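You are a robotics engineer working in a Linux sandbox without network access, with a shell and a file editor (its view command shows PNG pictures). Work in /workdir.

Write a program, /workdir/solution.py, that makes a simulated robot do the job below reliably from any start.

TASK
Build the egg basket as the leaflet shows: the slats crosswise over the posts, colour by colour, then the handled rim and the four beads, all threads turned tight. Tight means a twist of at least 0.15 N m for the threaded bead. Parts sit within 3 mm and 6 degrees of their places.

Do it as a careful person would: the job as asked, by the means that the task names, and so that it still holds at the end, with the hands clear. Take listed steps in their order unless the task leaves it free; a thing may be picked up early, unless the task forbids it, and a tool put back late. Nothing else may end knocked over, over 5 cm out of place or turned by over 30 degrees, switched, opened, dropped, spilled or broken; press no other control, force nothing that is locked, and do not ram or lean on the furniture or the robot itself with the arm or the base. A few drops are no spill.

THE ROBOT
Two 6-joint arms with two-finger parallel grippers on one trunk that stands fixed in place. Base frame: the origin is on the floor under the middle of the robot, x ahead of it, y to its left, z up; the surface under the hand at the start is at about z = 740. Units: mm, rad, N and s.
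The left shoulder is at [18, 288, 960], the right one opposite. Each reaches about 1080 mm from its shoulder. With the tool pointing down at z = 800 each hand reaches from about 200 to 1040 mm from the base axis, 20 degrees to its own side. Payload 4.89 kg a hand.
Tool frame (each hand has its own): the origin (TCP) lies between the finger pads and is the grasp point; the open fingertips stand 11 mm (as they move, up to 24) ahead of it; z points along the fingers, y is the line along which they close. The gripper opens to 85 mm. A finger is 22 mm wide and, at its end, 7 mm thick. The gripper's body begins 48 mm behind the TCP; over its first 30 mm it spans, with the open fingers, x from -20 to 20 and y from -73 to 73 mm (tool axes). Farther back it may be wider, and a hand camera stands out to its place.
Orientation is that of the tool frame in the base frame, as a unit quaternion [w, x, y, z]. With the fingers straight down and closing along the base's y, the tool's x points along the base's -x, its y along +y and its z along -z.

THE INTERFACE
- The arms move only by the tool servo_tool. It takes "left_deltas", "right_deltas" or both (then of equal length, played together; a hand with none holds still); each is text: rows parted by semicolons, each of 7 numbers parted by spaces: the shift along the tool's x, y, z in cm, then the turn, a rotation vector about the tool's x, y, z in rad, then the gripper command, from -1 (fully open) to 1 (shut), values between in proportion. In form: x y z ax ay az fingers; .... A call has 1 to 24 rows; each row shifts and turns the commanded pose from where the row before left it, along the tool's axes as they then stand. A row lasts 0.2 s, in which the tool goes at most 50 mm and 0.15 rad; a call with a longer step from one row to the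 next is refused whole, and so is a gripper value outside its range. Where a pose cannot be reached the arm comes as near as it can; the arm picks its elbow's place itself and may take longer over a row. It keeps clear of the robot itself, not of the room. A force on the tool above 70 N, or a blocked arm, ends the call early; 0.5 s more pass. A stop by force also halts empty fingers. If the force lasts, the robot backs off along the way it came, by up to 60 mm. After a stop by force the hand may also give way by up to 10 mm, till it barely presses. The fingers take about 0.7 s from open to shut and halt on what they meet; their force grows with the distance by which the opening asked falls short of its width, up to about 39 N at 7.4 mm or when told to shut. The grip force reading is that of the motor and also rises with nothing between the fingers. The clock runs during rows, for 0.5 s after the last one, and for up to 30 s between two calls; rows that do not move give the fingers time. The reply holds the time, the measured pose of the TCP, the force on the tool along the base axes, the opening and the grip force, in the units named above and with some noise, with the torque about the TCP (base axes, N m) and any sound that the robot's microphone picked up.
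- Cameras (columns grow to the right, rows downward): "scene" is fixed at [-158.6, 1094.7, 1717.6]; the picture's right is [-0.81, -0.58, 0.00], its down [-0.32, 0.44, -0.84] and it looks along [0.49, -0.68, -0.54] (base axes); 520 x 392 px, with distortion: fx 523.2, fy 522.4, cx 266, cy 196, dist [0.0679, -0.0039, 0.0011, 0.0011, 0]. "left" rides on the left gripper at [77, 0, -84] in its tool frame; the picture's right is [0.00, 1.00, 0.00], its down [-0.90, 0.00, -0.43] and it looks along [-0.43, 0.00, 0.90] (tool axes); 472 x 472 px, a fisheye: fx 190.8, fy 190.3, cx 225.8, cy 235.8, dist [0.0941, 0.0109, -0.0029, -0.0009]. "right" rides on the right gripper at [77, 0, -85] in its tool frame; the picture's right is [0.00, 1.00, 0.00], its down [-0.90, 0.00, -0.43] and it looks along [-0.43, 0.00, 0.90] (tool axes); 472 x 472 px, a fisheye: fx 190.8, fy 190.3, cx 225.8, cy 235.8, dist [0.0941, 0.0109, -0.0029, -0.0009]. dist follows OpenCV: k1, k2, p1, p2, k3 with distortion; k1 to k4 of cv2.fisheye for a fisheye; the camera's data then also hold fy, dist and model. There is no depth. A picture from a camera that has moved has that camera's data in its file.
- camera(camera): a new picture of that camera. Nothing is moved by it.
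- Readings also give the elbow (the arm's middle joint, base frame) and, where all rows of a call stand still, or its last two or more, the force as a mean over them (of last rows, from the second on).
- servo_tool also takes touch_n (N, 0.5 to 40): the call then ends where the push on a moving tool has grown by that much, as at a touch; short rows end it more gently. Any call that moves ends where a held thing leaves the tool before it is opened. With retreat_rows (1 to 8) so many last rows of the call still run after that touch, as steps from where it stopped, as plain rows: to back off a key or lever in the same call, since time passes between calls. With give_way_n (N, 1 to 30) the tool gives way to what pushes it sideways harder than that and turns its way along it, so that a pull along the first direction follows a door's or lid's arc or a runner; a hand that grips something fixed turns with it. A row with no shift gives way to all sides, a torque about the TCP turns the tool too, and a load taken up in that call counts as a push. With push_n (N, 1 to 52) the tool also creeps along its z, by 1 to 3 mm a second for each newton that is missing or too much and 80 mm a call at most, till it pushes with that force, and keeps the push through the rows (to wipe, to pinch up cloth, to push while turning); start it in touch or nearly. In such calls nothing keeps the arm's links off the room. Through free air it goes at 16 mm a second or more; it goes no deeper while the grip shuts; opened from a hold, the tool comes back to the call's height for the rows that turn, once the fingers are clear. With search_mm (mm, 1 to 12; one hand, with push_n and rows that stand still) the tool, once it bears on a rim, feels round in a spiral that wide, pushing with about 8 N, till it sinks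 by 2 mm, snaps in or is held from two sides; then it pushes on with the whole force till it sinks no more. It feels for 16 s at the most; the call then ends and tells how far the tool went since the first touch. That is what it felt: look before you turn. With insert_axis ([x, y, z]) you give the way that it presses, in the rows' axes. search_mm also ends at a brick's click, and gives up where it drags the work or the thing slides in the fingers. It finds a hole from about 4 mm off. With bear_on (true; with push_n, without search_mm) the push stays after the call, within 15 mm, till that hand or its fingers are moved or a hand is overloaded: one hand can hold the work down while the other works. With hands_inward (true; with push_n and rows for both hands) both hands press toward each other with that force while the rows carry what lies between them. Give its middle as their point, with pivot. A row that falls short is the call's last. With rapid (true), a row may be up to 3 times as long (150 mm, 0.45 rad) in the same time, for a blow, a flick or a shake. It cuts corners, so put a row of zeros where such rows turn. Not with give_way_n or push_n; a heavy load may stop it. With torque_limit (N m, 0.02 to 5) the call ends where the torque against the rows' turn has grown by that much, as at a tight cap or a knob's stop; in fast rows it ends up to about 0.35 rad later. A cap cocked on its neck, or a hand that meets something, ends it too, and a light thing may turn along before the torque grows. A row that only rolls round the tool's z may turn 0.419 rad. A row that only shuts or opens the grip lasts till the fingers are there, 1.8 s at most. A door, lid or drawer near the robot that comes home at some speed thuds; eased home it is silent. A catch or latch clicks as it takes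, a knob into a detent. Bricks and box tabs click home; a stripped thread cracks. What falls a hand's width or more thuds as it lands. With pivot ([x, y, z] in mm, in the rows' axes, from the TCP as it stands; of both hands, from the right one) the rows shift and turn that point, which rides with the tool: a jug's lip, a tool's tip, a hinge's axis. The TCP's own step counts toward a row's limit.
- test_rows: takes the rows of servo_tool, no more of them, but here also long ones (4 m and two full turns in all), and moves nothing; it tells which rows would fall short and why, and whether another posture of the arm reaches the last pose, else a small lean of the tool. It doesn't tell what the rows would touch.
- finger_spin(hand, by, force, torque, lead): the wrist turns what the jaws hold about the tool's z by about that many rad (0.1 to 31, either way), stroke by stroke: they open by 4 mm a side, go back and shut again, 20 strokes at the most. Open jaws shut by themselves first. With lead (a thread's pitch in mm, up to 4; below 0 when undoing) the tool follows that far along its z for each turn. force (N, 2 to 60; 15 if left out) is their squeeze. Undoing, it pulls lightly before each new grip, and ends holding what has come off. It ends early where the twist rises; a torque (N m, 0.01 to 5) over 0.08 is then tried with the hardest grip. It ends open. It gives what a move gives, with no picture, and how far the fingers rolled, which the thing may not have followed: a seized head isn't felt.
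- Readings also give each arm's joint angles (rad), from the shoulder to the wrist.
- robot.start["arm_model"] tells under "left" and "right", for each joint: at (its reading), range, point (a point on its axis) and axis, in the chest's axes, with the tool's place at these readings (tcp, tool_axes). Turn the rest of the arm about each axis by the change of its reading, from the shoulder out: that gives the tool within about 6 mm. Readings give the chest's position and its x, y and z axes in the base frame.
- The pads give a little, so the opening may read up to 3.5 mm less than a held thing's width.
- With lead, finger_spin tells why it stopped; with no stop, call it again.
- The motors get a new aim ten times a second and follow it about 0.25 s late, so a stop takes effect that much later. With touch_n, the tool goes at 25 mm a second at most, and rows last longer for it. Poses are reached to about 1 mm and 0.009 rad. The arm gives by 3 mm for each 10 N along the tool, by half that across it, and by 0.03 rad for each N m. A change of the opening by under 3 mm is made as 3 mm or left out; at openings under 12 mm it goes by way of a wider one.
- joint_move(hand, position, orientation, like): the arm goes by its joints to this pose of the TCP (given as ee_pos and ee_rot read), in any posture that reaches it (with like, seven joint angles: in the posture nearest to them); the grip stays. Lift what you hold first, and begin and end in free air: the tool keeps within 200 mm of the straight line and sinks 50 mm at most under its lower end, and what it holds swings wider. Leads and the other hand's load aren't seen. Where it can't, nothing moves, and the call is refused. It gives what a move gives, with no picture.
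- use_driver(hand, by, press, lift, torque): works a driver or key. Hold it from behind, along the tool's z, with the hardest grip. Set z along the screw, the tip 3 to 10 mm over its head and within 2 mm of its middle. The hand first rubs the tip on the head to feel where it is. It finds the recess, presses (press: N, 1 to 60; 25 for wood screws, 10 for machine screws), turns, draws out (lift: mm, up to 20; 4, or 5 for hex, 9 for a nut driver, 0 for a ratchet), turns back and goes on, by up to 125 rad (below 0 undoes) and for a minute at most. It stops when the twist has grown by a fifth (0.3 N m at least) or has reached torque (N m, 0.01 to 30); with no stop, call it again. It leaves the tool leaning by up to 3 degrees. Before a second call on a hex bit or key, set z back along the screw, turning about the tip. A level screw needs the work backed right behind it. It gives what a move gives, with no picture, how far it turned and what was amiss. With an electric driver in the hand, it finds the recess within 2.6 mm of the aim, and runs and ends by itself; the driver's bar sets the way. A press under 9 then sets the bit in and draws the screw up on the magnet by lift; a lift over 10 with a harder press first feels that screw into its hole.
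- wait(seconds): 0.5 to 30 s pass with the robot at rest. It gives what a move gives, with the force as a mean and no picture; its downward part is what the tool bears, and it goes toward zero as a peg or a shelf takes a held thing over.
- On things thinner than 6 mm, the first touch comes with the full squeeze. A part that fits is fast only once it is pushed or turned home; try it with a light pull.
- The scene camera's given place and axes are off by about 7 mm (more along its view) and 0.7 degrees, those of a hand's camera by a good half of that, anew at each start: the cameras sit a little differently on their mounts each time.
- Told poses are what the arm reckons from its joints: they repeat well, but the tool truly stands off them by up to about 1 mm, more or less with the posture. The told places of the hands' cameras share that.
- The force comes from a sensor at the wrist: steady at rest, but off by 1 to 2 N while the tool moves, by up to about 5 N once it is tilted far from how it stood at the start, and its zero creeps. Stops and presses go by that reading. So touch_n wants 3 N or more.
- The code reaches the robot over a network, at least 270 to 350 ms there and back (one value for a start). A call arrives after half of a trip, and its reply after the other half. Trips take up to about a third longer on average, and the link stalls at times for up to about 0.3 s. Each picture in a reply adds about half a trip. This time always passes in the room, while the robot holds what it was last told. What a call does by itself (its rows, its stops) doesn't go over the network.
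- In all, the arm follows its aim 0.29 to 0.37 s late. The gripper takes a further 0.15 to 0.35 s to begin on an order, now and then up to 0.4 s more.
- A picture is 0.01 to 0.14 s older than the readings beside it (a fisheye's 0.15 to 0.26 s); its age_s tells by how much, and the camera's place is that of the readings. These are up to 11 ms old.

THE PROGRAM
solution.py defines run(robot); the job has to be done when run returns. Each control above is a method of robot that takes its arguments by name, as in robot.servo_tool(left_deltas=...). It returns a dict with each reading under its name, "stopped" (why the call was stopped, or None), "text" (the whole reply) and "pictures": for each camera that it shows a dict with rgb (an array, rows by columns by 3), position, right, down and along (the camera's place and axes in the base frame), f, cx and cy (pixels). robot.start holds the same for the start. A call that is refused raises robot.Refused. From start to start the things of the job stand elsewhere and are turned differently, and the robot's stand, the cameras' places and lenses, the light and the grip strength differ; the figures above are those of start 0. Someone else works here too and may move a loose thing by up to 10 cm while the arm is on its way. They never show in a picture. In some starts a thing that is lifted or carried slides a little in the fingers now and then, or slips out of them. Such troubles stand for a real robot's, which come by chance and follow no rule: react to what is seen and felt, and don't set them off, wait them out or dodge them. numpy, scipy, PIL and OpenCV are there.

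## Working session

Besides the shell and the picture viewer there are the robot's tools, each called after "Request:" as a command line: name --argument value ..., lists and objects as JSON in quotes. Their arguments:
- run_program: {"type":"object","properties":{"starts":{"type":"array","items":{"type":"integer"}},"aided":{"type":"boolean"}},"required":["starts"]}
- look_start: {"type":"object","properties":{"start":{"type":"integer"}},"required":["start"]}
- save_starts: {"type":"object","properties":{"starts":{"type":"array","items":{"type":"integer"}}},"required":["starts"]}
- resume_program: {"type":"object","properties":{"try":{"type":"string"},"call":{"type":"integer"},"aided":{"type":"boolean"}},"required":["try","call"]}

Start 0 reads:
t: 0.0
left_ee_pos: [546.1, 126.0, 1001.9]
left_ee_rot: [0.0, 0.0, 1.0, 0.0]
left_wrist_force: [0.0, 0.0, 0.0]
left_torque: [0.0, 0.0, 0.0]
left_grip_width: 85.3
left_gripper_force: 0.0
left_joint angles: [0.305, 0.197, 0.0, 1.719, 1.916, 1.571, 0.305]
left_elbow: [137.0, 388.1, 1376.9]
right_ee_pos: [607.2, -352.3, 986.4]
right_ee_rot: [0.001, 0.0, 1.0, -0.001]
right_wrist_force: [0.0, 0.0, 0.0]
right_torque: [0.0, 0.0, 0.0]
right_grip_width: 85.3
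right_gripper_force: 0.1
right_joint angles: [-0.122, 0.171, 0.0, 1.792, 1.965, 1.573, -0.122]
right_elbow: [133.0, -422.1, 1379.0]
chest position: [0.1, 0.1, 960.0]
chest axes: [[1.0, 0.0004, 0.0], [-0.0004, 1.0, 0.0], [0.0, 0.0, 1.0]]
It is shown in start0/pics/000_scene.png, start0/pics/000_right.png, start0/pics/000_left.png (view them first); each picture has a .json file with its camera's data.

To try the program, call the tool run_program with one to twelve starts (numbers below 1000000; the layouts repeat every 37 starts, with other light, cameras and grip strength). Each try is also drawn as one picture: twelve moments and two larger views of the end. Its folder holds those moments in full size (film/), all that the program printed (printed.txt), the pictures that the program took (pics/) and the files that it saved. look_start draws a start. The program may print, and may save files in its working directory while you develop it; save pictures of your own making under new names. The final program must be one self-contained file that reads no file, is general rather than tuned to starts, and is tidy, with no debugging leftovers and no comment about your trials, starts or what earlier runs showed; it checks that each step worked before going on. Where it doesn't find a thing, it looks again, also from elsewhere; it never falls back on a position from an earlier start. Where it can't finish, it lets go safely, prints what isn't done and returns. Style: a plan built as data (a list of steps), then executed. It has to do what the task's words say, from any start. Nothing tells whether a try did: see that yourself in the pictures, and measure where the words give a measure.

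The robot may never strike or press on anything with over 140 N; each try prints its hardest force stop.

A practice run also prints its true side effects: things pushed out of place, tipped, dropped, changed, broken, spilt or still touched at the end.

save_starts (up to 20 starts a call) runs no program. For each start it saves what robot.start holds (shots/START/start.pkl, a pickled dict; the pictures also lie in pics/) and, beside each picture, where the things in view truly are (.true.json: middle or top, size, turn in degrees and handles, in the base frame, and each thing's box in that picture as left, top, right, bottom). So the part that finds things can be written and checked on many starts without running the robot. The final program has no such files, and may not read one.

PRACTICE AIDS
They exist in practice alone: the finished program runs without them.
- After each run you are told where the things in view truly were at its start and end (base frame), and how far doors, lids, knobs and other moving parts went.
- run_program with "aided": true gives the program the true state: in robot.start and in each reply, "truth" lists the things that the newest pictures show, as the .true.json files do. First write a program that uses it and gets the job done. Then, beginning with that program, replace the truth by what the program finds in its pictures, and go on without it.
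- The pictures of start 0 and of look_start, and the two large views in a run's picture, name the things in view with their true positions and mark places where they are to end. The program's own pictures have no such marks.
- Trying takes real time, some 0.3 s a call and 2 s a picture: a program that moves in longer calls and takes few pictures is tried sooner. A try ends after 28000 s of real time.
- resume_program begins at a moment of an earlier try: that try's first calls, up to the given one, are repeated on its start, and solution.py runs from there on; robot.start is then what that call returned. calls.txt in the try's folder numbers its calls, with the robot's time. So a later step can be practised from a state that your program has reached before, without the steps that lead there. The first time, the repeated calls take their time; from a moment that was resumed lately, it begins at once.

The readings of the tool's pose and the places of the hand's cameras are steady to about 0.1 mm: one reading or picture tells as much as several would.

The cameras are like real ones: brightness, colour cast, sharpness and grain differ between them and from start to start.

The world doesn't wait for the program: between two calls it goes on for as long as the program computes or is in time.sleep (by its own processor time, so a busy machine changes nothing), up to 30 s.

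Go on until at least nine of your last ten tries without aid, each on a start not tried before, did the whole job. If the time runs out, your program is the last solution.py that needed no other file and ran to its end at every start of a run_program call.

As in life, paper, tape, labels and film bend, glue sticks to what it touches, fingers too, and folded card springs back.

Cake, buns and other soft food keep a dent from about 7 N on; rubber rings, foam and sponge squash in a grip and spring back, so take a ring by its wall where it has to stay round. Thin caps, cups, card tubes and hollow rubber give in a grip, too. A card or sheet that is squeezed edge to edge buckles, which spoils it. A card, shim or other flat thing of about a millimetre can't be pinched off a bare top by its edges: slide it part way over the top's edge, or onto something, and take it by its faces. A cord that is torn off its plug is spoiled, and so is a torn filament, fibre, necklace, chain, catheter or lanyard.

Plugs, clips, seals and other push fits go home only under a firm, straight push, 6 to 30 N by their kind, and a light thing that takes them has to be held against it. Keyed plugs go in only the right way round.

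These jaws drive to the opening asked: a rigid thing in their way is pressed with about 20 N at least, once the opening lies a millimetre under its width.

```bash
cd /workdir; ls -laR . | head -50; cat start0/pics/*.json; nproc; free -g; python3 -c "import cv2, scipy, numpy, sys; print(cv2.__version__, scipy.__version__, numpy.__version__, sys.version)"
```

```text
.:
total 16
drwxr-xr-x  4 agent agent 4096 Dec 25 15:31 .
drwxr-xr-x 22 root  root  4096 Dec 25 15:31 ..
drwxr-xr-x  2 agent agent 4096 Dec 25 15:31 pics
drwxr-xr-x  3 agent agent 4096 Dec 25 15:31 start0

./pics:
total 8
drwxr-xr-x 2 agent agent 4096 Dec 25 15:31 .
drwxr-xr-x 4 agent agent 4096 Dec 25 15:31 ..

./start0:
total 12
drwxr-xr-x 3 agent agent 4096 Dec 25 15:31 .
drwxr-xr-x 4 agent agent 4096 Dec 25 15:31 ..
drwxr-xr-x 2 agent agent 4096 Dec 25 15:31 pics

./start0/pics:
total 876
drwxr-xr-x 2 agent agent   4096 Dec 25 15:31 .
drwxr-xr-x 3 agent agent   4096 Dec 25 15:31 ..
-rw-r--r-- 1 agent agent    269 Jan  1  1970 000_left.json
-rw-r--r-- 1 agent agent 312472 Jan  1  1970 000_left.png
-rw-r--r-- 1 agent agent    273 Jan  1  1970 000_right.json
-rw-r--r-- 1 agent agent 290508 Jan  1  1970 000_right.png
-rw-r--r-- 1 agent agent    275 Jan  1  1970 000_scene.json
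-rw-r--r-- 1 agent agent 269039 Jan  1  1970 000_scene.png
{"position": [468.8, 125.4, 1086.7], "right": [-0.0013, 1.0, -0.0006], "down": [0.9032, 0.0015, 0.4292], "along": [0.4292, -0.0, -0.9032], "f": 190.8, "cx": 225.8, "cy": 235.8, "fy": 190.3, "dist": [0.0941, 0.0109, -0.0029, -0.0009], "model": "fisheye", "age_s": 0.157}{"position": [530.1, -352.2, 1071.4], "right": [-0.0011, 1.0, -0.0017], "down": [0.9026, 0.0017, 0.4304], "along": [0.4304, -0.0011, -0.9026], "f": 190.8, "cx": 225.8, "cy": 235.8, "fy": 190.3, "dist": [0.0941, 0.0109, -0.0029, -0.0009], "model": "fisheye", "age_s": 0.206}{"position": [-158.6, 1094.7, 1717.6], "right": [-0.813, -0.5823, 0.0], "down": [-0.3154, 0.4403, -0.8406], "along": [0.4895, -0.6834, -0.5416], "f": 523.2, "cx": 266.0, "cy": 196.0, "fy": 522.4, "dist": [0.0679, -0.0039, 0.0011, 0.0011, 0], "model": "radial", "age_s": 0.02}2
               total        used        free      shared  buff/cache   available
Mem:               3           0           3           0           0           3
Swap:              0           0           0
4.12.0 1.16.1 2.3.5 3.13.15 (main, Aug  5 2026, 12:25:43) [GCC 15.3.0]
```

View /workdir/start0/pics/000_scene.png

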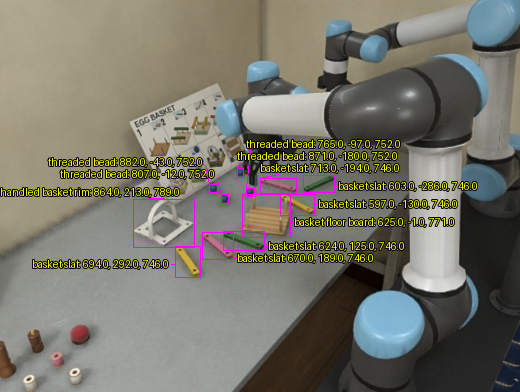

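View /workdir/start0/pics/000_left.png

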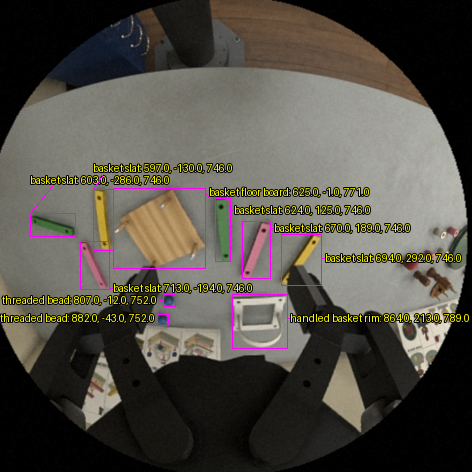

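View /workdir/start0/pics/000_right.png

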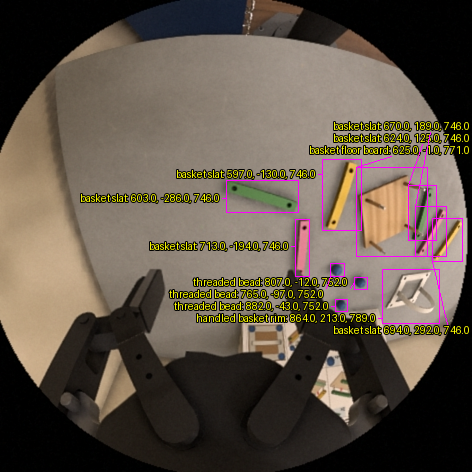

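Request:
save_starts --starts '[0,1,2,3,4,5,6,7,8,9,10,11]'

```text
shots/0: start.pkl, pics/000_scene.true.json, pics/000_right.true.json, pics/000_left.true.json
shots/1: start.pkl, pics/000_scene.true.json, pics/000_right.true.json, pics/000_left.true.json
shots/2: start.pkl, pics/000_scene.true.json, pics/000_right.true.json, pics/000_left.true.json
shots/3: start.pkl, pics/000_scene.true.json, pics/000_right.true.json, pics/000_left.true.json
shots/4: start.pkl, pics/000_scene.true.json, pics/000_right.true.json, pics/000_left.true.json
shots/5: start.pkl, pics/000_scene.true.json, pics/000_right.true.json, pics/000_left.true.json
shots/6: start.pkl, pics/000_scene.true.json, pics/000_right.true.json, pics/000_left.true.json
shots/7: start.pkl, pics/000_scene.true.json, pics/000_right.true.json, pics/000_left.true.json
shots/8: start.pkl, pics/000_scene.true.json, pics/000_right.true.json, pics/000_left.true.json
shots/9: start.pkl, pics/000_scene.true.json, pics/000_right.true.json, pics/000_left.true.json
shots/10: start.pkl, pics/000_scene.true.json, pics/000_right.true.json, pics/000_left.true.json
shots/11: start.pkl, pics/000_scene.true.json, pics/000_right.true.json, pics/000_left.true.json
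```

```bash
cd /workdir; ls -R shots/0; cat shots/0/pics/000_scene.true.json; echo; python3 -c "
import pickle
d=pickle.load(open('shots/0/start.pkl','rb'))
for k,v in d.items():
    if k=='pictures':
        for c,p in v.items(): print(c,{a:(b.shape if a=='rgb' else b) for a,b in p.items()})
    else: print(k,repr(v))
"
```

```text
shots/0:
pics
start.pkl

shots/0/pics:
000_left.json
000_left.png
000_left.true.json
000_right.json
000_right.png
000_right.true.json
000_scene.json
000_scene.png
000_scene.true.json
{"time_s": 0.0, "things": [{"name": "basket floor board", "centre": [625.0, -1.0, 771.0], "size": [132.0, 132.0, 63.0], "yaw": 25.0, "tilt": 0, "foot_top_z": [740.0, 803.0], "box": [242, 194, 290, 237]}, {"name": "basket slat", "centre": [624.0, 125.0, 746.0], "size": [132.0, 18.0, 12.0], "yaw": -175.0, "tilt": 0, "foot_top_z": [740.0, 752.0], "box": [223, 231, 264, 250]}, {"name": "basket slat", "centre": [603.0, -286.0, 746.0], "size": [132.0, 18.0, 12.0], "yaw": 74.0, "tilt": 0, "foot_top_z": [740.0, 752.0], "box": [303, 175, 334, 192]}, {"name": "basket slat", "centre": [597.0, -130.0, 746.0], "size": [132.0, 18.0, 12.0], "yaw": -9.0, "tilt": 0, "foot_top_z": [740.0, 752.0], "box": [280, 194, 314, 215]}, {"name": "basket slat", "centre": [694.0, 292.0, 746.0], "size": [132.0, 18.0, 12.0], "yaw": -24.0, "tilt": 0, "foot_top_z": [740.0, 752.0], "box": [175, 246, 200, 277]}, {"name": "basket slat", "centre": [670.0, 189.0, 746.0], "size": [132.0, 18.0, 12.0], "yaw": -15.0, "tilt": 0, "foot_top_z": [740.0, 752.0], "box": [202, 232, 233, 259]}, {"name": "basket slat", "centre": [713.0, -194.0, 746.0], "size": [132.0, 18.0, 12.0], "yaw": 6.0, "tilt": 0, "foot_top_z": [740.0, 752.0], "box": [260, 178, 296, 193]}, {"name": "handled basket rim", "centre": [864.0, 213.0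, 789.0], "size": [132.0, 126.0, 98.0], "yaw": -89.0, "tilt": 0, "foot_top_z": [740.0, 838.0], "box": [133, 199, 194, 247]}, {"name": "threaded bead", "centre": [807.0, -12.0, 752.0], "size": [26.0, 26.0, 24.0], "yaw": 145.0, "tilt": 0, "foot_top_z": [740.0, 764.0], "box": [221, 194, 228, 203]}, {"name": "threaded bead", "centre": [882.0, -43.0, 752.0], "size": [26.0, 26.0, 24.0], "yaw": -159.0, "tilt": 0, "foot_top_z": [740.0, 764.0], "box": [209, 184, 217, 192]}, {"name": "threaded bead", "centre": [871.0, -180.0, 752.0], "size": [26.0, 26.0, 24.0], "yaw": -101.0, "tilt": 0, "foot_top_z": [740.0, 764.0], "box": [237, 168, 243, 177]}, {"name": "threaded bead", "centre": [765.0, -97.0, 752.0], "size": [26.0, 26.0, 24.0], "yaw": 109.0, "tilt": 0, "foot_top_z": [740.0, 764.0], "box": [246, 188, 254, 196]}]}
stopped None
text 't: 0.0\nleft_ee_pos: [546.1, 126.0, 1001.9]\nleft_ee_rot: [0.0, 0.0, 1.0, 0.0]\nleft_wrist_force: [0.0, 0.0, 0.0]\nleft_torque: [0.0, 0.0, 0.0]\nleft_grip_width: 85.3\nleft_gripper_force: 0.0\nleft_joint angles: [0.305, 0.197, 0.0, 1.719, 1.916, 1.571, 0.305]\nleft_elbow: [137.0, 388.1, 1376.9]\nright_ee_pos: [607.2, -352.3, 986.4]\nright_ee_rot: [0.001, 0.0, 1.0, -0.001]\nright_wrist_force: [0.0, 0.0, 0.0]\nright_torque: [0.0, 0.0, 0.0]\nright_grip_width: 85.3\nright_gripper_force: 0.1\nright_joint angles: [-0.122, 0.171, 0.0, 1.792, 1.965, 1.573, -0.122]\nright_elbow: [133.0, -422.1, 1379.0]\nchest position: [0.1, 0.1, 960.0]\nchest axes: [[1.0, 0.0004, 0.0], [-0.0004, 1.0, 0.0], [0.0, 0.0, 1.0]]'
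t 0.0
left_ee_pos [546.1, 126.0, 1001.9]
left_ee_rot [0.0, 0.0, 1.0, 0.0]
left_wrist_force [0.0, 0.0, 0.0]
left_torque [0.0, 0.0, 0.0]
left_grip_width 85.3
left_gripper_force 0.0
left_joint angles [0.305, 0.197, 0.0, 1.719, 1.916, 1.571, 0.305]
left_elbow [137.0, 388.1, 1376.9]
right_ee_pos [607.2, -352.3, 986.4]
right_ee_rot [0.001, 0.0, 1.0, -0.001]
right_wrist_force [0.0, 0.0, 0.0]
right_torque [0.0, 0.0, 0.0]
right_grip_width 85.3
right_gripper_force 0.1
right_joint angles [-0.122, 0.171, 0.0, 1.792, 1.965, 1.573, -0.122]
right_elbow [133.0, -422.1, 1379.0]
chest position [0.1, 0.1, 960.0]
chest axes [[1.0, 0.0004, 0.0], [-0.0004, 1.0, 0.0], [0.0, 0.0, 1.0]]
scene {'position': array([-158.6, 1094.7, 1717.6]), 'right': array([-0.813 , -0.5823,  0.    ]), 'down': array([-0.3154,  0.4403, -0.8406]), 'along': array([ 0.4895, -0.6834, -0.5416]), 'f': 523.2, 'cx': 266.0, 'cy': 196.0, 'fy': 522.4, 'dist': array([ 0.0679, -0.0039,  0.0011,  0.0011,  0.    ]), 'model': 'radial', 'age_s': 0.02, 'rgb': (392, 520, 3)}
right {'position': array([ 530.1, -352.2, 1071.4]), 'right': array([-0.0011,  1.    , -0.0017]), 'down': array([0.9026, 0.0017, 0.4304]), 'along': array([ 0.4304, -0.0011, -0.9026]), 'f': 190.8, 'cx': 225.8, 'cy': 235.8, 'fy': 190.3, 'dist': array([ 0.0941,  0.0109, -0.0029, -0.0009]), 'model': 'fisheye', 'age_s': 0.206, 'rgb': (472, 472, 3)}
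left {'position': array([ 468.8,  125.4, 1086.7]), 'right': array([-1.3e-03,  1.0e+00, -6.0e-04]), 'down': array([0.9032, 0.0015, 0.4292]), 'along': array([ 0.4292, -0.    , -0.9032]), 'f': 190.8, 'cx': 225.8, 'cy': 235.8, 'fy': 190.3, 'dist': array([ 0.0941,  0.0109, -0.0029, -0.0009]), 'model': 'fisheye', 'age_s': 0.157, 'rgb': (472, 472, 3)}
arm_model {'left': {'at': [0.30596, 0.19722, 0.0, 1.71897, 1.91655, 1.57062, 0.30631], 'range': [[-2.96706, 2.96706], [-1.65806, 1.95477], [0.0, 0.0], [0.03491, 2.86234], [-1.15192, 4.76475], [-2.96706, 2.96706], [-3.05433, 3.05433]], 'point': [[60.0, 420.0, 0.0], [18.4, 288.4, 0.0], [18.4, 288.4, 0.0], [137.3, 388.2, 416.8], [489.1, 277.2, 284.0], [450.8, 156.1, 284.0], [546.2, 125.9, 184.0]], 'axis': [[0.0, 0.0, -1.0], [0.3011, 0.9536, 0.0], [0.0, 0.0, 0.0], [0.3011, 0.9536, 0.0], [-0.3011, -0.9536, 0.0], [0.9536, -0.3011, 0.0003], [-0.0002, 0.0002, 1.0]], 'slides': [False, False, False, False, False, False, False], 'tcp': [546.2, 125.9, 42.0], 'tool_axes': [[-1.0, -0.0003, -0.0002], [-0.0003, 1.0, -0.0002], [0.0002, -0.0002, -1.0]]}, 'right': {'at': [-0.122, 0.17122, 0.0, 1.79333, 1.96576, 1.57167, -0.12235], 'range': [[-2.96706, 2.96706], [-1.65806, 1.95477], [0.0, 0.0], [0.03491, 2.86234], [-1.15192, 4.76475], [-2.96706, 2.96706], [-3.05433, 3.05433]], 'point': [[60.0, -420.0, 0.0], [76.8, -283.0, 0.0], [76.8, -283.0, 0.0], [132.7, -421.9, 418.8], [492.0, -465.9, 268.4], [507.5, -339.9, 268.4], [606.9, -352.2, 168.6]], 'axis': [[0.0, 0.0, 1.0], [0.1217, 0.9926, 0.0], [0.0, 0.0, 0.0], [0.1217, 0.9926, 0.0], [-0.1217, -0.9926, 0.0], [-0.9926, 0.1217, -0.0014], [0.0013, -0.0011, -1.0]], 'slides': [False, False, False, False, False, False, False], 'tcp': [607.1, -352.3, 26.5], 'tool_axes': [[-1.0, -0.0003, -0.0013], [-0.0003, 1.0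, -0.0011], [0.0013, -0.0011, -1.0]]}}
```

```bash
cd /workdir; mkdir -p tmp; cat > tools_m.py <<'E'
import cv2, numpy as np, sys
def montage(files, out, cols, scale=1.0, crop=None):
    ims=[]
    for f in files:
        im=cv2.imread(f) if isinstance(f,str) else f
        if crop: im=im[crop[1]:crop[3],crop[0]:crop[2]]
        im=cv2.resize(im,None,fx=scale,fy=scale,interpolation=cv2.INTER_CUBIC)
        ims.append(im)
    h=max(i.shape[0] for i in ims); w=max(i.shape[1] for i in ims)
    rows=(len(ims)+cols-1)//cols
    M=np.zeros((rows*h,cols*w,3),np.uint8)
    for k,i in enumerate(ims):
        M[k//cols*h:k//cols*h+i.shape[0],k%cols*w:k%cols*w+i.shape[1]]=i
    cv2.imwrite(out,M)
E
python3 -c "
from tools_m import *
montage([f'shots/{i}/pics/000_scene.png' for i in range(12)],'tmp/a.png',4,1.0)
montage([f'shots/{i}/pics/000_left.png' for i in range(12)],'tmp/b.png',4,1.0)
"
python3 -c "
import json
for i in range(12):
    seen={}
    for c in ['scene','left','right']:
        for t in json.load(open(f'shots/{i}/pics/000_{c}.true.json'))['things']:
            seen[(t['name'],tuple(t['centre']))]=t
    print(i)
    for k,t in sorted(seen.items()): print('  ',t['name'],t['centre'],t['size'],t['yaw'],t['tilt'])
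"
```

```text
0
   basket floor board [625.0, -1.0, 771.0] [132.0, 132.0, 63.0] 25.0 0
   basket slat [597.0, -130.0, 746.0] [132.0, 18.0, 12.0] -9.0 0
   basket slat [603.0, -286.0, 746.0] [132.0, 18.0, 12.0] 74.0 0
   basket slat [624.0, 125.0, 746.0] [132.0, 18.0, 12.0] -175.0 0
   basket slat [670.0, 189.0, 746.0] [132.0, 18.0, 12.0] -15.0 0
   basket slat [694.0, 292.0, 746.0] [132.0, 18.0, 12.0] -24.0 0
   basket slat [713.0, -194.0, 746.0] [132.0, 18.0, 12.0] 6.0 0
   handled basket rim [864.0, 213.0, 789.0] [132.0, 126.0, 98.0] -89.0 0
   threaded bead [765.0, -97.0, 752.0] [26.0, 26.0, 24.0] 109.0 0
   threaded bead [807.0, -12.0, 752.0] [26.0, 26.0, 24.0] 145.0 0
   threaded bead [871.0, -180.0, 752.0] [26.0, 26.0, 24.0] -101.0 0
   threaded bead [882.0, -43.0, 752.0] [26.0, 26.0, 24.0] -159.0 0
1
   basket floor board [692.0, -56.0, 771.0] [132.0, 132.0, 63.0] -102.0 0
   basket slat [562.0, 175.0, 746.0] [132.0, 18.0, 12.0] 57.0 0
   basket slat [596.0, 55.0, 746.0] [132.0, 18.0, 12.0] 178.0 0
   basket slat [642.0, -382.0, 746.0] [132.0, 18.0, 12.0] -166.0 0
   basket slat [686.0, -276.0, 746.0] [132.0, 18.0, 12.0] 31.0 0
   basket slat [711.0, -179.0, 746.0] [132.0, 18.0, 12.0] 8.0 0
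   basket slat [776.0, 65.0, 746.0] [132.0, 18.0, 12.0] 5.0 0
   handled basket rim [870.0, 205.0, 789.0] [132.0, 126.0, 98.0] -91.0 0
   threaded bead [804.0, -366.0, 752.0] [26.0, 26.0, 24.0] -38.0 0
   threaded bead [821.0, -112.0, 752.0] [26.0, 26.0, 24.0] -132.0 0
   threaded bead [840.0, -196.0, 752.0] [26.0, 26.0, 24.0] 120.0 0
   threaded bead [872.0, -266.0, 752.0] [26.0, 26.0, 24.0] 14.0 0
2
   basket floor board [888.0, 37.0, 771.0] [132.0, 132.0, 63.0] -173.0 0
   basket slat [609.0, 75.0, 746.0] [132.0, 18.0, 12.0] 80.0 0
   basket slat [690.0, 310.0, 746.0] [132.0, 18.0, 12.0] 145.0 0
   basket slat [697.0, -319.0, 746.0] [132.0, 18.0, 12.0] -127.0 0
   basket slat [712.0, 161.0, 746.0] [132.0, 18.0, 12.0] -19.0 0
   basket slat [714.0, -105.0, 746.0] [132.0, 18.0, 12.0] 154.0 0
   basket slat [779.0, -219.0, 746.0] [132.0, 18.0, 12.0] -6.0 0
   handled basket rim [906.0, 264.0, 789.0] [132.0, 126.0, 98.0] -86.0 0
   threaded bead [818.0, -80.0, 752.0] [26.0, 26.0, 24.0] 160.0 0
   threaded bead [899.0, -118.0, 752.0] [26.0, 26.0, 24.0] -107.0 0
   threaded bead [935.0, -232.0, 752.0] [26.0, 26.0, 24.0] 150.0 0
   threaded bead [951.0, -77.0, 752.0] [26.0, 26.0, 24.0] -66.0 0
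3
   basket floor board [767.0, -82.0, 771.0] [132.0, 132.0, 63.0] -93.0 0
   basket slat [634.0, -53.0, 746.0] [132.0, 18.0, 12.0] -121.0 0
   basket slat [650.0, 156.0, 746.0] [132.0, 18.0, 12.0] 17.0 0
   basket slat [652.0, -199.0, 746.0] [132.0, 18.0, 12.0] -17.0 0
   basket slat [750.0, -265.0, 746.0] [132.0, 18.0, 12.0] -11.0 0
   basket slat [770.0, -404.0, 746.0] [132.0, 18.0, 12.0] -14.0 0
   basket slat [783.0, 29.0, 746.0] [132.0, 18.0, 12.0] 1.0 0
   handled basket rim [957.0, 88.0, 789.0] [132.0, 126.0, 98.0] -89.0 0
   threaded bead [873.0, -327.0, 752.0] [26.0, 26.0, 24.0] -105.0 0
   threaded bead [882.0, -202.0, 752.0] [26.0, 26.0, 24.0] -43.0 0
   threaded bead [889.0, -396.0, 752.0] [26.0, 26.0, 24.0] -103.0 0
   threaded bead [908.0, -91.0, 752.0] [26.0, 26.0, 24.0] 61.0 0
4
   basket floor board [703.0, 0.0, 771.0] [132.0, 132.0, 63.0] 41.0 0
   basket slat [708.0, 231.0, 746.0] [132.0, 18.0, 12.0] -164.0 0
   basket slat [754.0, -190.0, 746.0] [132.0, 18.0, 12.0] -4.0 0
   basket slat [759.0, 382.0, 746.0] [132.0, 18.0, 12.0] 136.0 0
   basket slat [762.0, -137.0, 746.0] [132.0, 18.0, 12.0] -2.0 0
   basket slat [817.0, -234.0, 746.0] [132.0, 18.0, 12.0] -179.0 0
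   basket slat [832.0, 161.0, 746.0] [132.0, 18.0, 12.0] -6.0 0
   handled basket rim [1003.0, 281.0, 789.0] [132.0, 126.0, 98.0] 6.0 0
   threaded bead [856.0, 24.0, 752.0] [26.0, 26.0, 24.0] 143.0 0
   threaded bead [894.0, -35.0, 752.0] [26.0, 26.0, 24.0] -24.0 0
   threaded bead [958.0, -191.0, 752.0] [26.0, 26.0, 24.0] -158.0 0
   threaded bead [966.0, -105.0, 752.0] [26.0, 26.0, 24.0] 109.0 0
5
   basket floor board [884.0, 60.0, 771.0] [132.0, 132.0, 63.0] 180.0 0
   basket slat [654.0, 289.0, 746.0] [132.0, 18.0, 12.0] 11.0 0
   basket slat [656.0, -122.0, 746.0] [132.0, 18.0, 12.0] -24.0 0
   basket slat [685.0, 90.0, 746.0] [132.0, 18.0, 12.0] 155.0 0
   basket slat [727.0, -311.0, 746.0] [132.0, 18.0, 12.0] 9.0 0
   basket slat [767.0, -224.0, 746.0] [132.0, 18.0, 12.0] 6.0 0
   basket slat [783.0, 235.0, 746.0] [132.0, 18.0, 12.0] -3.0 0
   handled basket rim [959.0, 236.0, 789.0] [132.0, 126.0, 98.0] 76.0 0
   threaded bead [757.0, -136.0, 752.0] [26.0, 26.0, 24.0] -8.0 0
   threaded bead [836.0, -96.0, 752.0] [26.0, 26.0, 24.0] 99.0 0
   threaded bead [907.0, -176.0, 752.0] [26.0, 26.0, 24.0] -157.0 0
   threaded bead [907.0, -73.0, 752.0] [26.0, 26.0, 24.0] 12.0 0
6
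   basket floor board [611.0, 10.0, 771.0] [132.0, 132.0, 63.0] -88.0 0
   basket leaflet [992.0, -60.0, 873.0] [420.0, 193.0, 265.0] -90.0 0
   basket slat [534.0, 166.0, 746.0] [132.0, 18.0, 12.0] -20.0 0
   basket slat [573.0, -116.0, 746.0] [132.0, 18.0, 12.0] -156.0 0
   basket slat [618.0, -220.0, 746.0] [132.0, 18.0, 12.0] 18.0 0
   basket slat [655.0, 258.0, 746.0] [132.0, 18.0, 12.0] 10.0 0
   basket slat [687.0, -348.0, 746.0] [132.0, 18.0, 12.0] -173.0 0
   basket slat [711.0, 111.0, 746.0] [132.0, 18.0, 12.0] -3.0 0
   handled basket rim [813.0, 245.0, 789.0] [132.0, 126.0, 98.0] -94.0 0
   threaded bead [754.0, -98.0, 752.0] [26.0, 26.0, 24.0] -78.0 0
   threaded bead [819.0, -166.0, 752.0] [26.0, 26.0, 24.0] -86.0 0
   threaded bead [821.0, -297.0, 752.0] [26.0, 26.0, 24.0] 159.0 0
   threaded bead [865.0, -59.0, 752.0] [26.0, 26.0, 24.0] 6.0 0
7
   basket floor board [840.0, 23.0, 771.0] [132.0, 132.0, 63.0] 72.0 0
   basket slat [597.0, 96.0, 746.0] [132.0, 18.0, 12.0] -110.0 0
   basket slat [597.0, 309.0, 746.0] [132.0, 18.0, 12.0] -5.0 0
   basket slat [655.0, -208.0, 746.0] [132.0, 18.0, 12.0] -12.0 0
   basket slat [705.0, -320.0, 746.0] [132.0, 18.0, 12.0] 179.0 0
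   basket slat [720.0, -118.0, 746.0] [132.0, 18.0, 12.0] 155.0 0
   basket slat [750.0, 229.0, 746.0] [132.0, 18.0, 12.0] -22.0 0
   handled basket rim [935.0, 247.0, 789.0] [132.0, 126.0, 98.0] -99.0 0
   threaded bead [803.0, -284.0, 752.0] [26.0, 26.0, 24.0] -165.0 0
   threaded bead [830.0, -117.0, 752.0] [26.0, 26.0, 24.0] 176.0 0
   threaded bead [866.0, -193.0, 752.0] [26.0, 26.0, 24.0] -102.0 0
   threaded bead [919.0, -162.0, 752.0] [26.0, 26.0, 24.0] 179.0 0
8
   basket floor board [715.0, 21.0, 771.0] [132.0, 132.0, 63.0] -79.0 0
   basket slat [688.0, 285.0, 746.0] [132.0, 18.0, 12.0] -1.0 0
   basket slat [717.0, -97.0, 746.0] [132.0, 18.0, 12.0] 3.0 0
   basket slat [736.0, 222.0, 746.0] [132.0, 18.0, 12.0] -4.0 0
   basket slat [754.0, 140.0, 746.0] [132.0, 18.0, 12.0] 12.0 0
   basket slat [761.0, -222.0, 746.0] [132.0, 18.0, 12.0] 177.0 0
   basket slat [806.0, -147.0, 746.0] [132.0, 18.0, 12.0] 10.0 0
   handled basket rim [913.0, 223.0, 789.0] [132.0, 126.0, 98.0] -78.0 0
   threaded bead [807.0, -318.0, 752.0] [26.0, 26.0, 24.0] 132.0 0
   threaded bead [891.0, -91.0, 752.0] [26.0, 26.0, 24.0] 90.0 0
   threaded bead [895.0, -221.0, 752.0] [26.0, 26.0, 24.0] 75.0 0
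   threaded bead [923.0, -45.0, 752.0] [26.0, 26.0, 24.0] -63.0 0
9
   basket floor board [652.0, 30.0, 771.0] [132.0, 132.0, 63.0] 114.0 0
   basket slat [504.0, -171.0, 746.0] [132.0, 18.0, 12.0] 59.0 0
   basket slat [647.0, 227.0, 746.0] [132.0, 18.0, 12.0] 18.0 0
   basket slat [649.0, 156.0, 746.0] [132.0, 18.0, 12.0] -2.0 0
   basket slat [690.0, 327.0, 746.0] [132.0, 18.0, 12.0] 25.0 0
   basket slat [695.0, -323.0, 746.0] [132.0, 18.0, 12.0] 42.0 0
   basket slat [714.0, -96.0, 746.0] [132.0, 18.0, 12.0] 177.0 0
   handled basket rim [810.0, 204.0, 789.0] [132.0, 126.0, 98.0] -89.0 0
   threaded bead [623.0, -166.0, 752.0] [26.0, 26.0, 24.0] 173.0 0
   threaded bead [750.0, -181.0, 752.0] [26.0, 26.0, 24.0] -152.0 0
   threaded bead [798.0, 0.0, 752.0] [26.0, 26.0, 24.0] -109.0 0
   threaded bead [819.0, -308.0, 752.0] [26.0, 26.0, 24.0] 66.0 0
10
   basket floor board [653.0, 22.0, 771.0] [132.0, 132.0, 63.0] -88.0 0
   basket slat [470.0, -99.0, 746.0] [132.0, 18.0, 12.0] 50.0 0
   basket slat [478.0, 94.0, 746.0] [132.0, 18.0, 12.0] 110.0 0
   basket slat [524.0, 289.0, 746.0] [132.0, 18.0, 12.0] 149.0 0
   basket slat [605.0, -317.0, 746.0] [132.0, 18.0, 12.0] 123.0 0
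   basket slat [641.0, 129.0, 746.0] [132.0, 18.0, 12.0] -2.0 0
   basket slat [683.0, -228.0, 746.0] [132.0, 18.0, 12.0] 5.0 0
   handled basket rim [806.0, 263.0, 789.0] [132.0, 126.0, 98.0] -84.0 0
   threaded bead [672.0, -86.0, 752.0] [26.0, 26.0, 24.0] -166.0 0
   threaded bead [681.0, -169.0, 752.0] [26.0, 26.0, 24.0] -91.0 0
   threaded bead [749.0, -163.0, 752.0] [26.0, 26.0, 24.0] -143.0 0
   threaded bead [758.0, 56.0, 752.0] [26.0, 26.0, 24.0] 162.0 0
11
   basket floor board [814.0, -381.0, 771.0] [132.0, 132.0, 63.0] -9.0 0
   basket slat [678.0, 227.0, 746.0] [132.0, 18.0, 12.0] -60.0 0
   basket slat [691.0, -40.0, 746.0] [132.0, 18.0, 12.0] 94.0 0
   basket slat [747.0, -235.0, 746.0] [132.0, 18.0, 12.0] -17.0 0
   basket slat [753.0, 90.0, 746.0] [132.0, 18.0, 12.0] -27.0 0
   basket slat [786.0, -164.0, 746.0] [132.0, 18.0, 12.0] -2.0 0
   basket slat [788.0, -113.0, 746.0] [132.0, 18.0, 12.0] 0.0 0
   handled basket rim [957.0, 204.0, 789.0] [132.0, 126.0, 98.0] -175.0 0
   threaded bead [777.0, -34.0, 752.0] [26.0, 26.0, 24.0] -148.0 0
   threaded bead [877.0, -239.0, 752.0] [26.0, 26.0, 24.0] 60.0 0
   threaded bead [902.0, -71.0, 752.0] [26.0, 26.0, 24.0] 8.0 0
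   threaded bead [906.0, 4.0, 752.0] [26.0, 26.0, 24.0] -178.0 0
```

View /workdir/tmp/a.png

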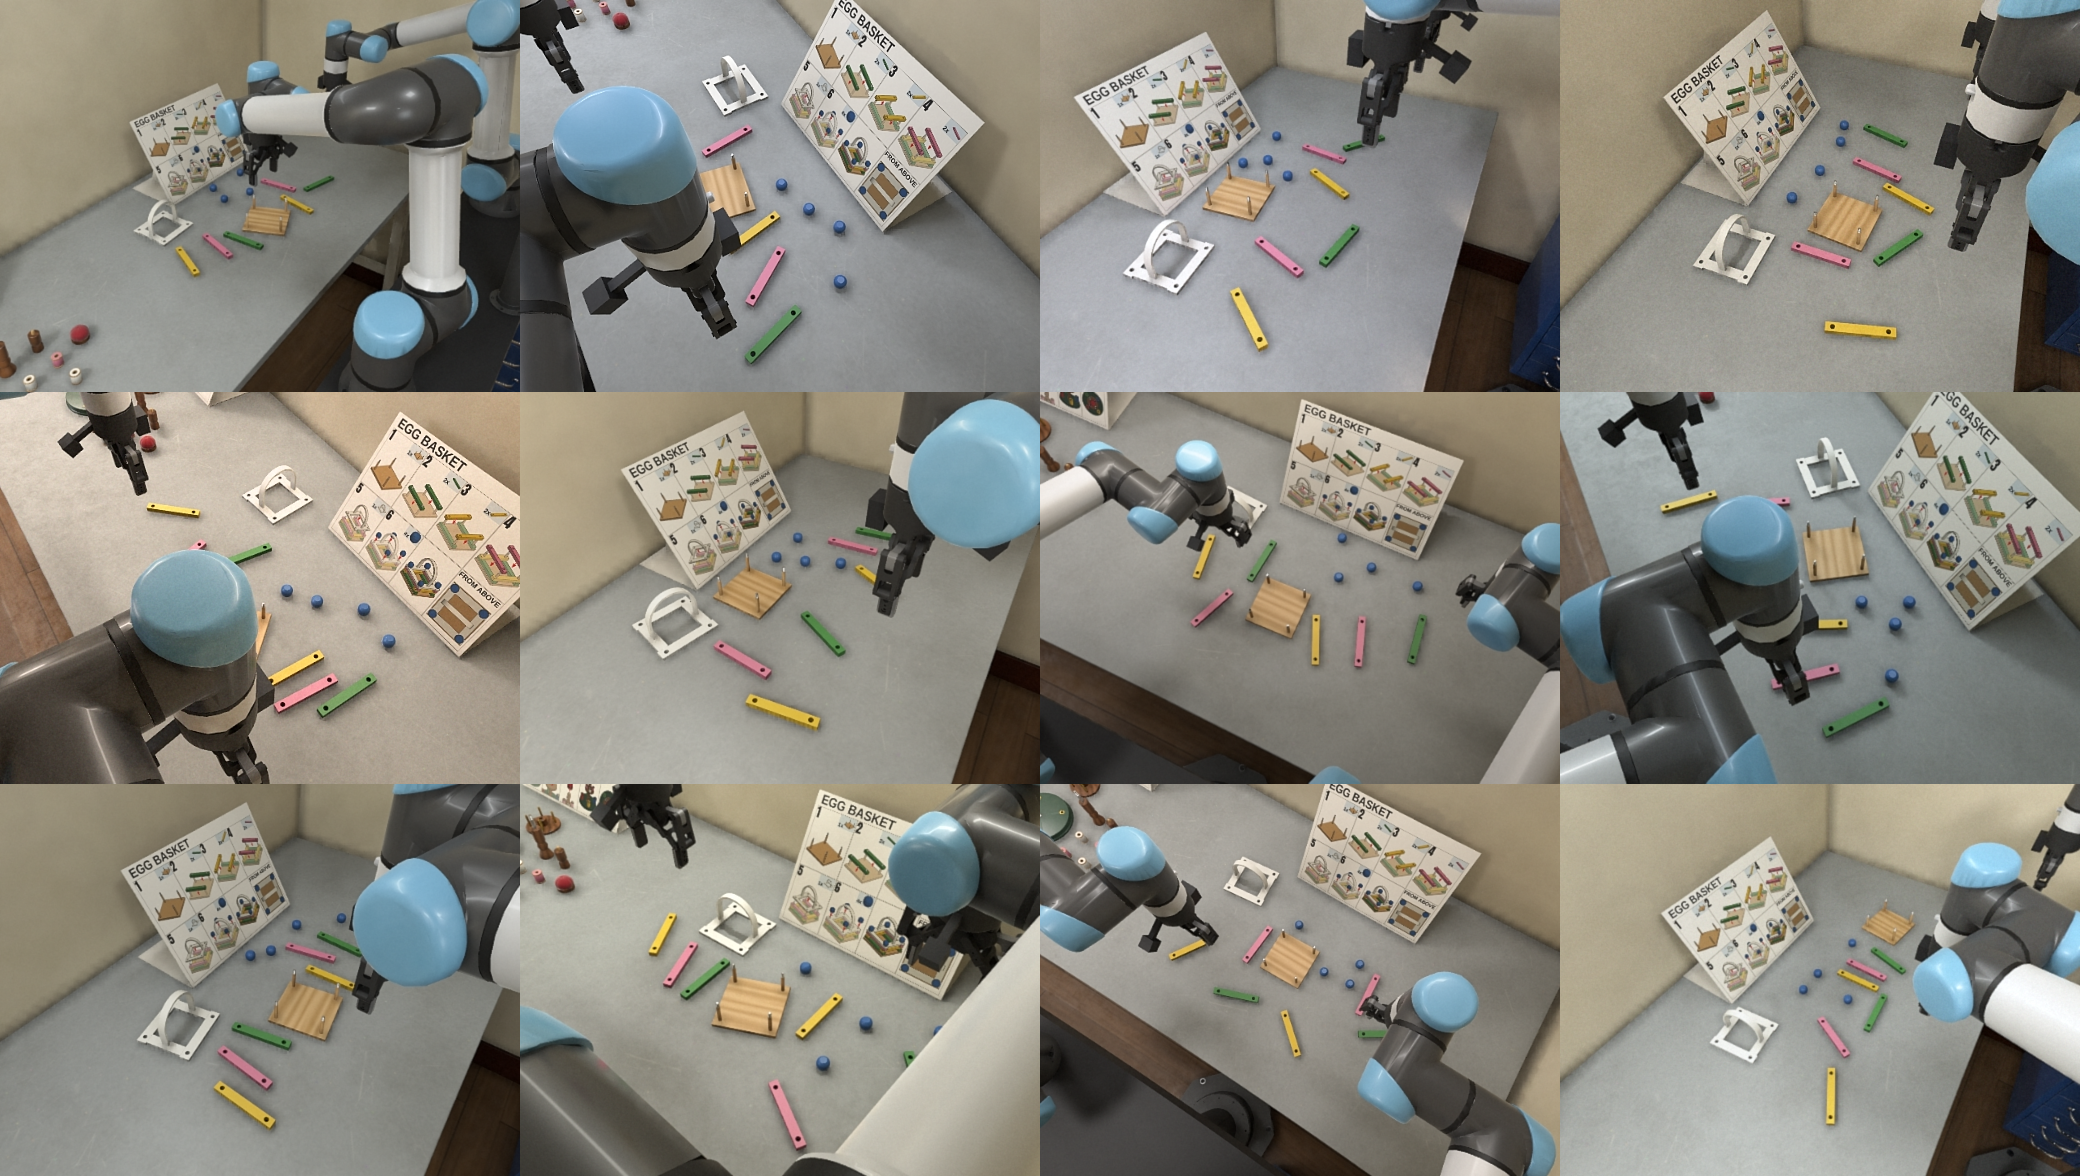

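View /workdir/tmp/b.png

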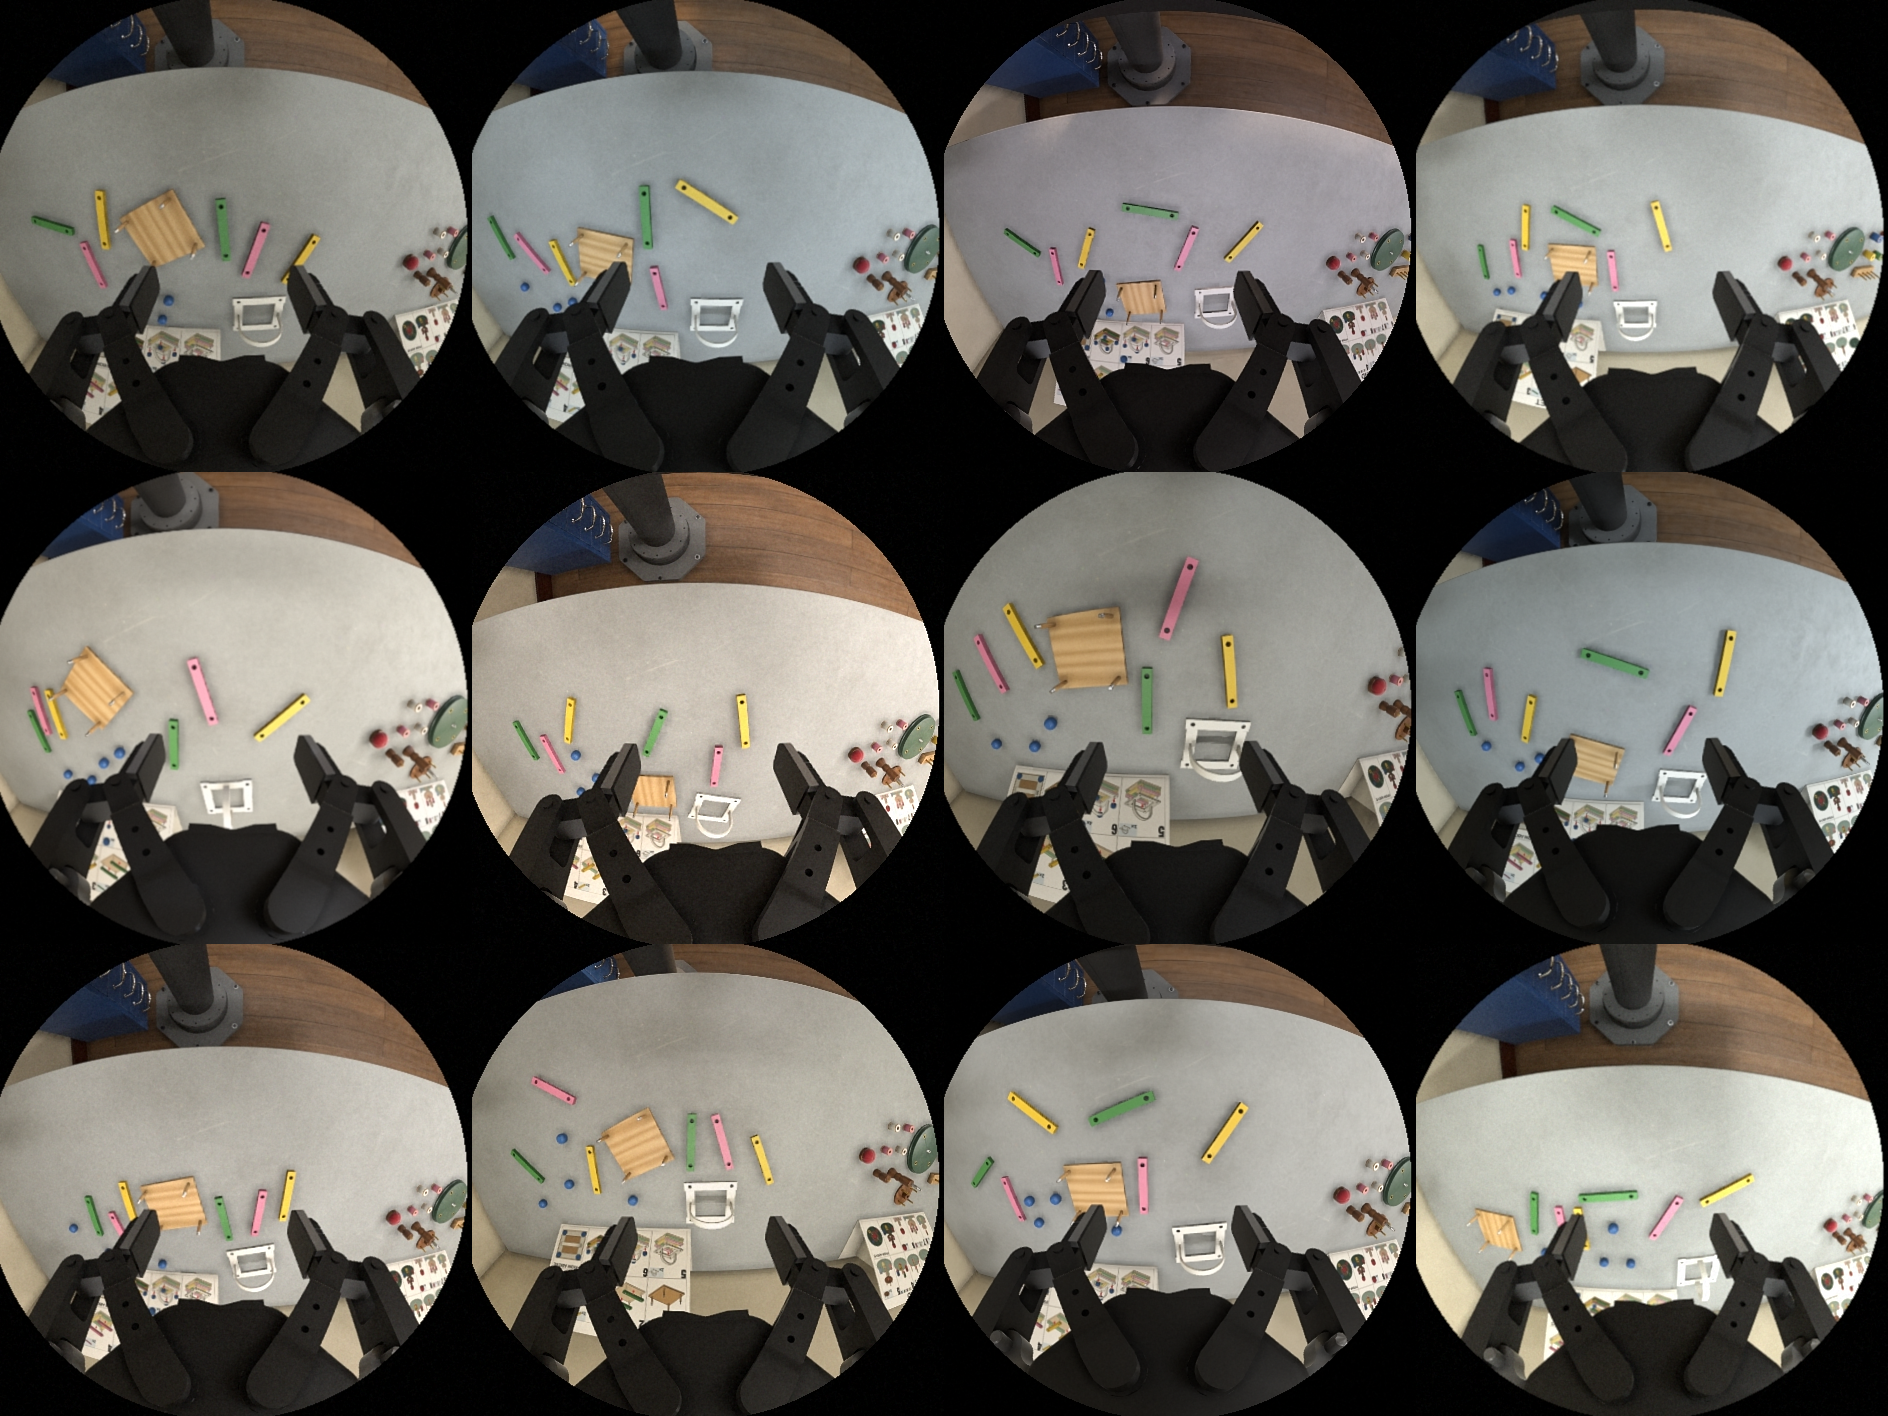

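```bash
cd /workdir; cat > lib0.py <<'E'
import numpy as np, cv2, pickle
from scipy.spatial.transform import Rotation as Rot
def R_of(q): return Rot.from_quat([q[1],q[2],q[3],q[0]]).as_matrix()
def down(yaw):
    return Rot.from_euler('z',yaw).as_matrix()@np.diag([-1.,1,-1])
class Bot:
    def __init__(s,robot):
        s.r=robot; s.last=robot.start; s.grip={'left':-1.,'right':-1.}; s.n=0; s.log=[]
    def pose(s,h): return np.array(s.last[h+'_ee_pos'],float),R_of(s.last[h+'_ee_rot'])
    def call(s,name,**k):
        o=getattr(s.r,name)(**k)
        if 'left_ee_pos' in o: s.last=o
        s.log.append((name,k,o))
        return o
    def rows(s,h,p,R,grip,step=45,astep=.14,hold=0):
        p0,R0=s.pose(h)
        rv=Rot.from_matrix(R0.T@R).as_rotvec()
        n=int(max(1,np.ceil(np.linalg.norm(p-p0)/step),np.ceil(np.linalg.norm(rv)/astep)))
        out=[];Rc=R0
        for i in range(n):
            d=Rc.T@(p-p0)/n/10
            out.append([*d,*(rv/n),grip]); Rc=Rc@Rot.from_rotvec(rv/n).as_matrix()
        out+=[[0]*6+[grip]]*hold
        return out
    def move(s,h,p,R=None,grip=None,step=45,astep=.14,hold=0,**k):
        if grip is not None: s.grip[h]=grip
        if R is None: R=s.pose(h)[1]
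        rows=s.rows(h,np.array(p,float),R,s.grip[h],step,astep,hold)
        for i in range(0,len(rows),24):
            o=s.call('servo_tool',**{h+'_deltas':';'.join(' '.join('%.5f'%v for v in r) for r in rows[i:i+24])},**k)
        print('move',h,np.round(p,1),'->',o[h+'_ee_pos'],o[h+'_ee_rot'],o[h+'_wrist_force'],o[h+'_grip_width'],o['stopped'],'t',o['t'],list(o.get('pictures',{})))
        return o
    def snap(s,c):
        o=s.call('camera',camera=c); return o['pictures'][c]
    def save(s): pickle.dump(s.log,open('log.pkl','wb'))
E
cat lib0.py > solution.py; cat >> solution.py <<'E'
def run(robot):
    b=Bot(robot)
    o=b.move('left',[750,0,1000],Rot.from_euler('y',-0.5).as_matrix()@down(0)); print(o['text'])
    p=b.snap('left'); print(b.log[-1][2]['text'], b.log[-1][2].keys())
    o=b.move('left',[850,0,930],Rot.from_euler('y',-0.95).as_matrix()@down(0)); b.snap('left')
    o=b.move('left',[850,-130,930],Rot.from_euler('y',-0.95).as_matrix()@down(0)); b.snap('left')
    o=b.move('left',[650,0,950],down(0)); b.snap('left')
    o=b.move('left',[650,0,850],down(0)); b.snap('left')
    o=b.move('left',[625,0,830],down(np.radians(25))); b.snap('left')
    o=b.move('left',[807,-12,850],down(0)); b.snap('left')
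    o=b.move('left',[807,-12,790],down(0)); b.snap('left')
    o=b.move('left',[807,-12,900],down(0))
    o=b.move('left',[864,213,900],down(0)); b.snap('left')
    o=b.move('left',[864,213,870],down(1.57)); b.snap('left')
    o=b.move('left',[670,189,870],down(-0.26)); 
    o=b.move('left',[670,189,790],down(-0.26)); b.snap('left')
    o=b.move('left',[670,189,900],down(-0.26)); 
    b.save()
E
```

```text
(no output)
```

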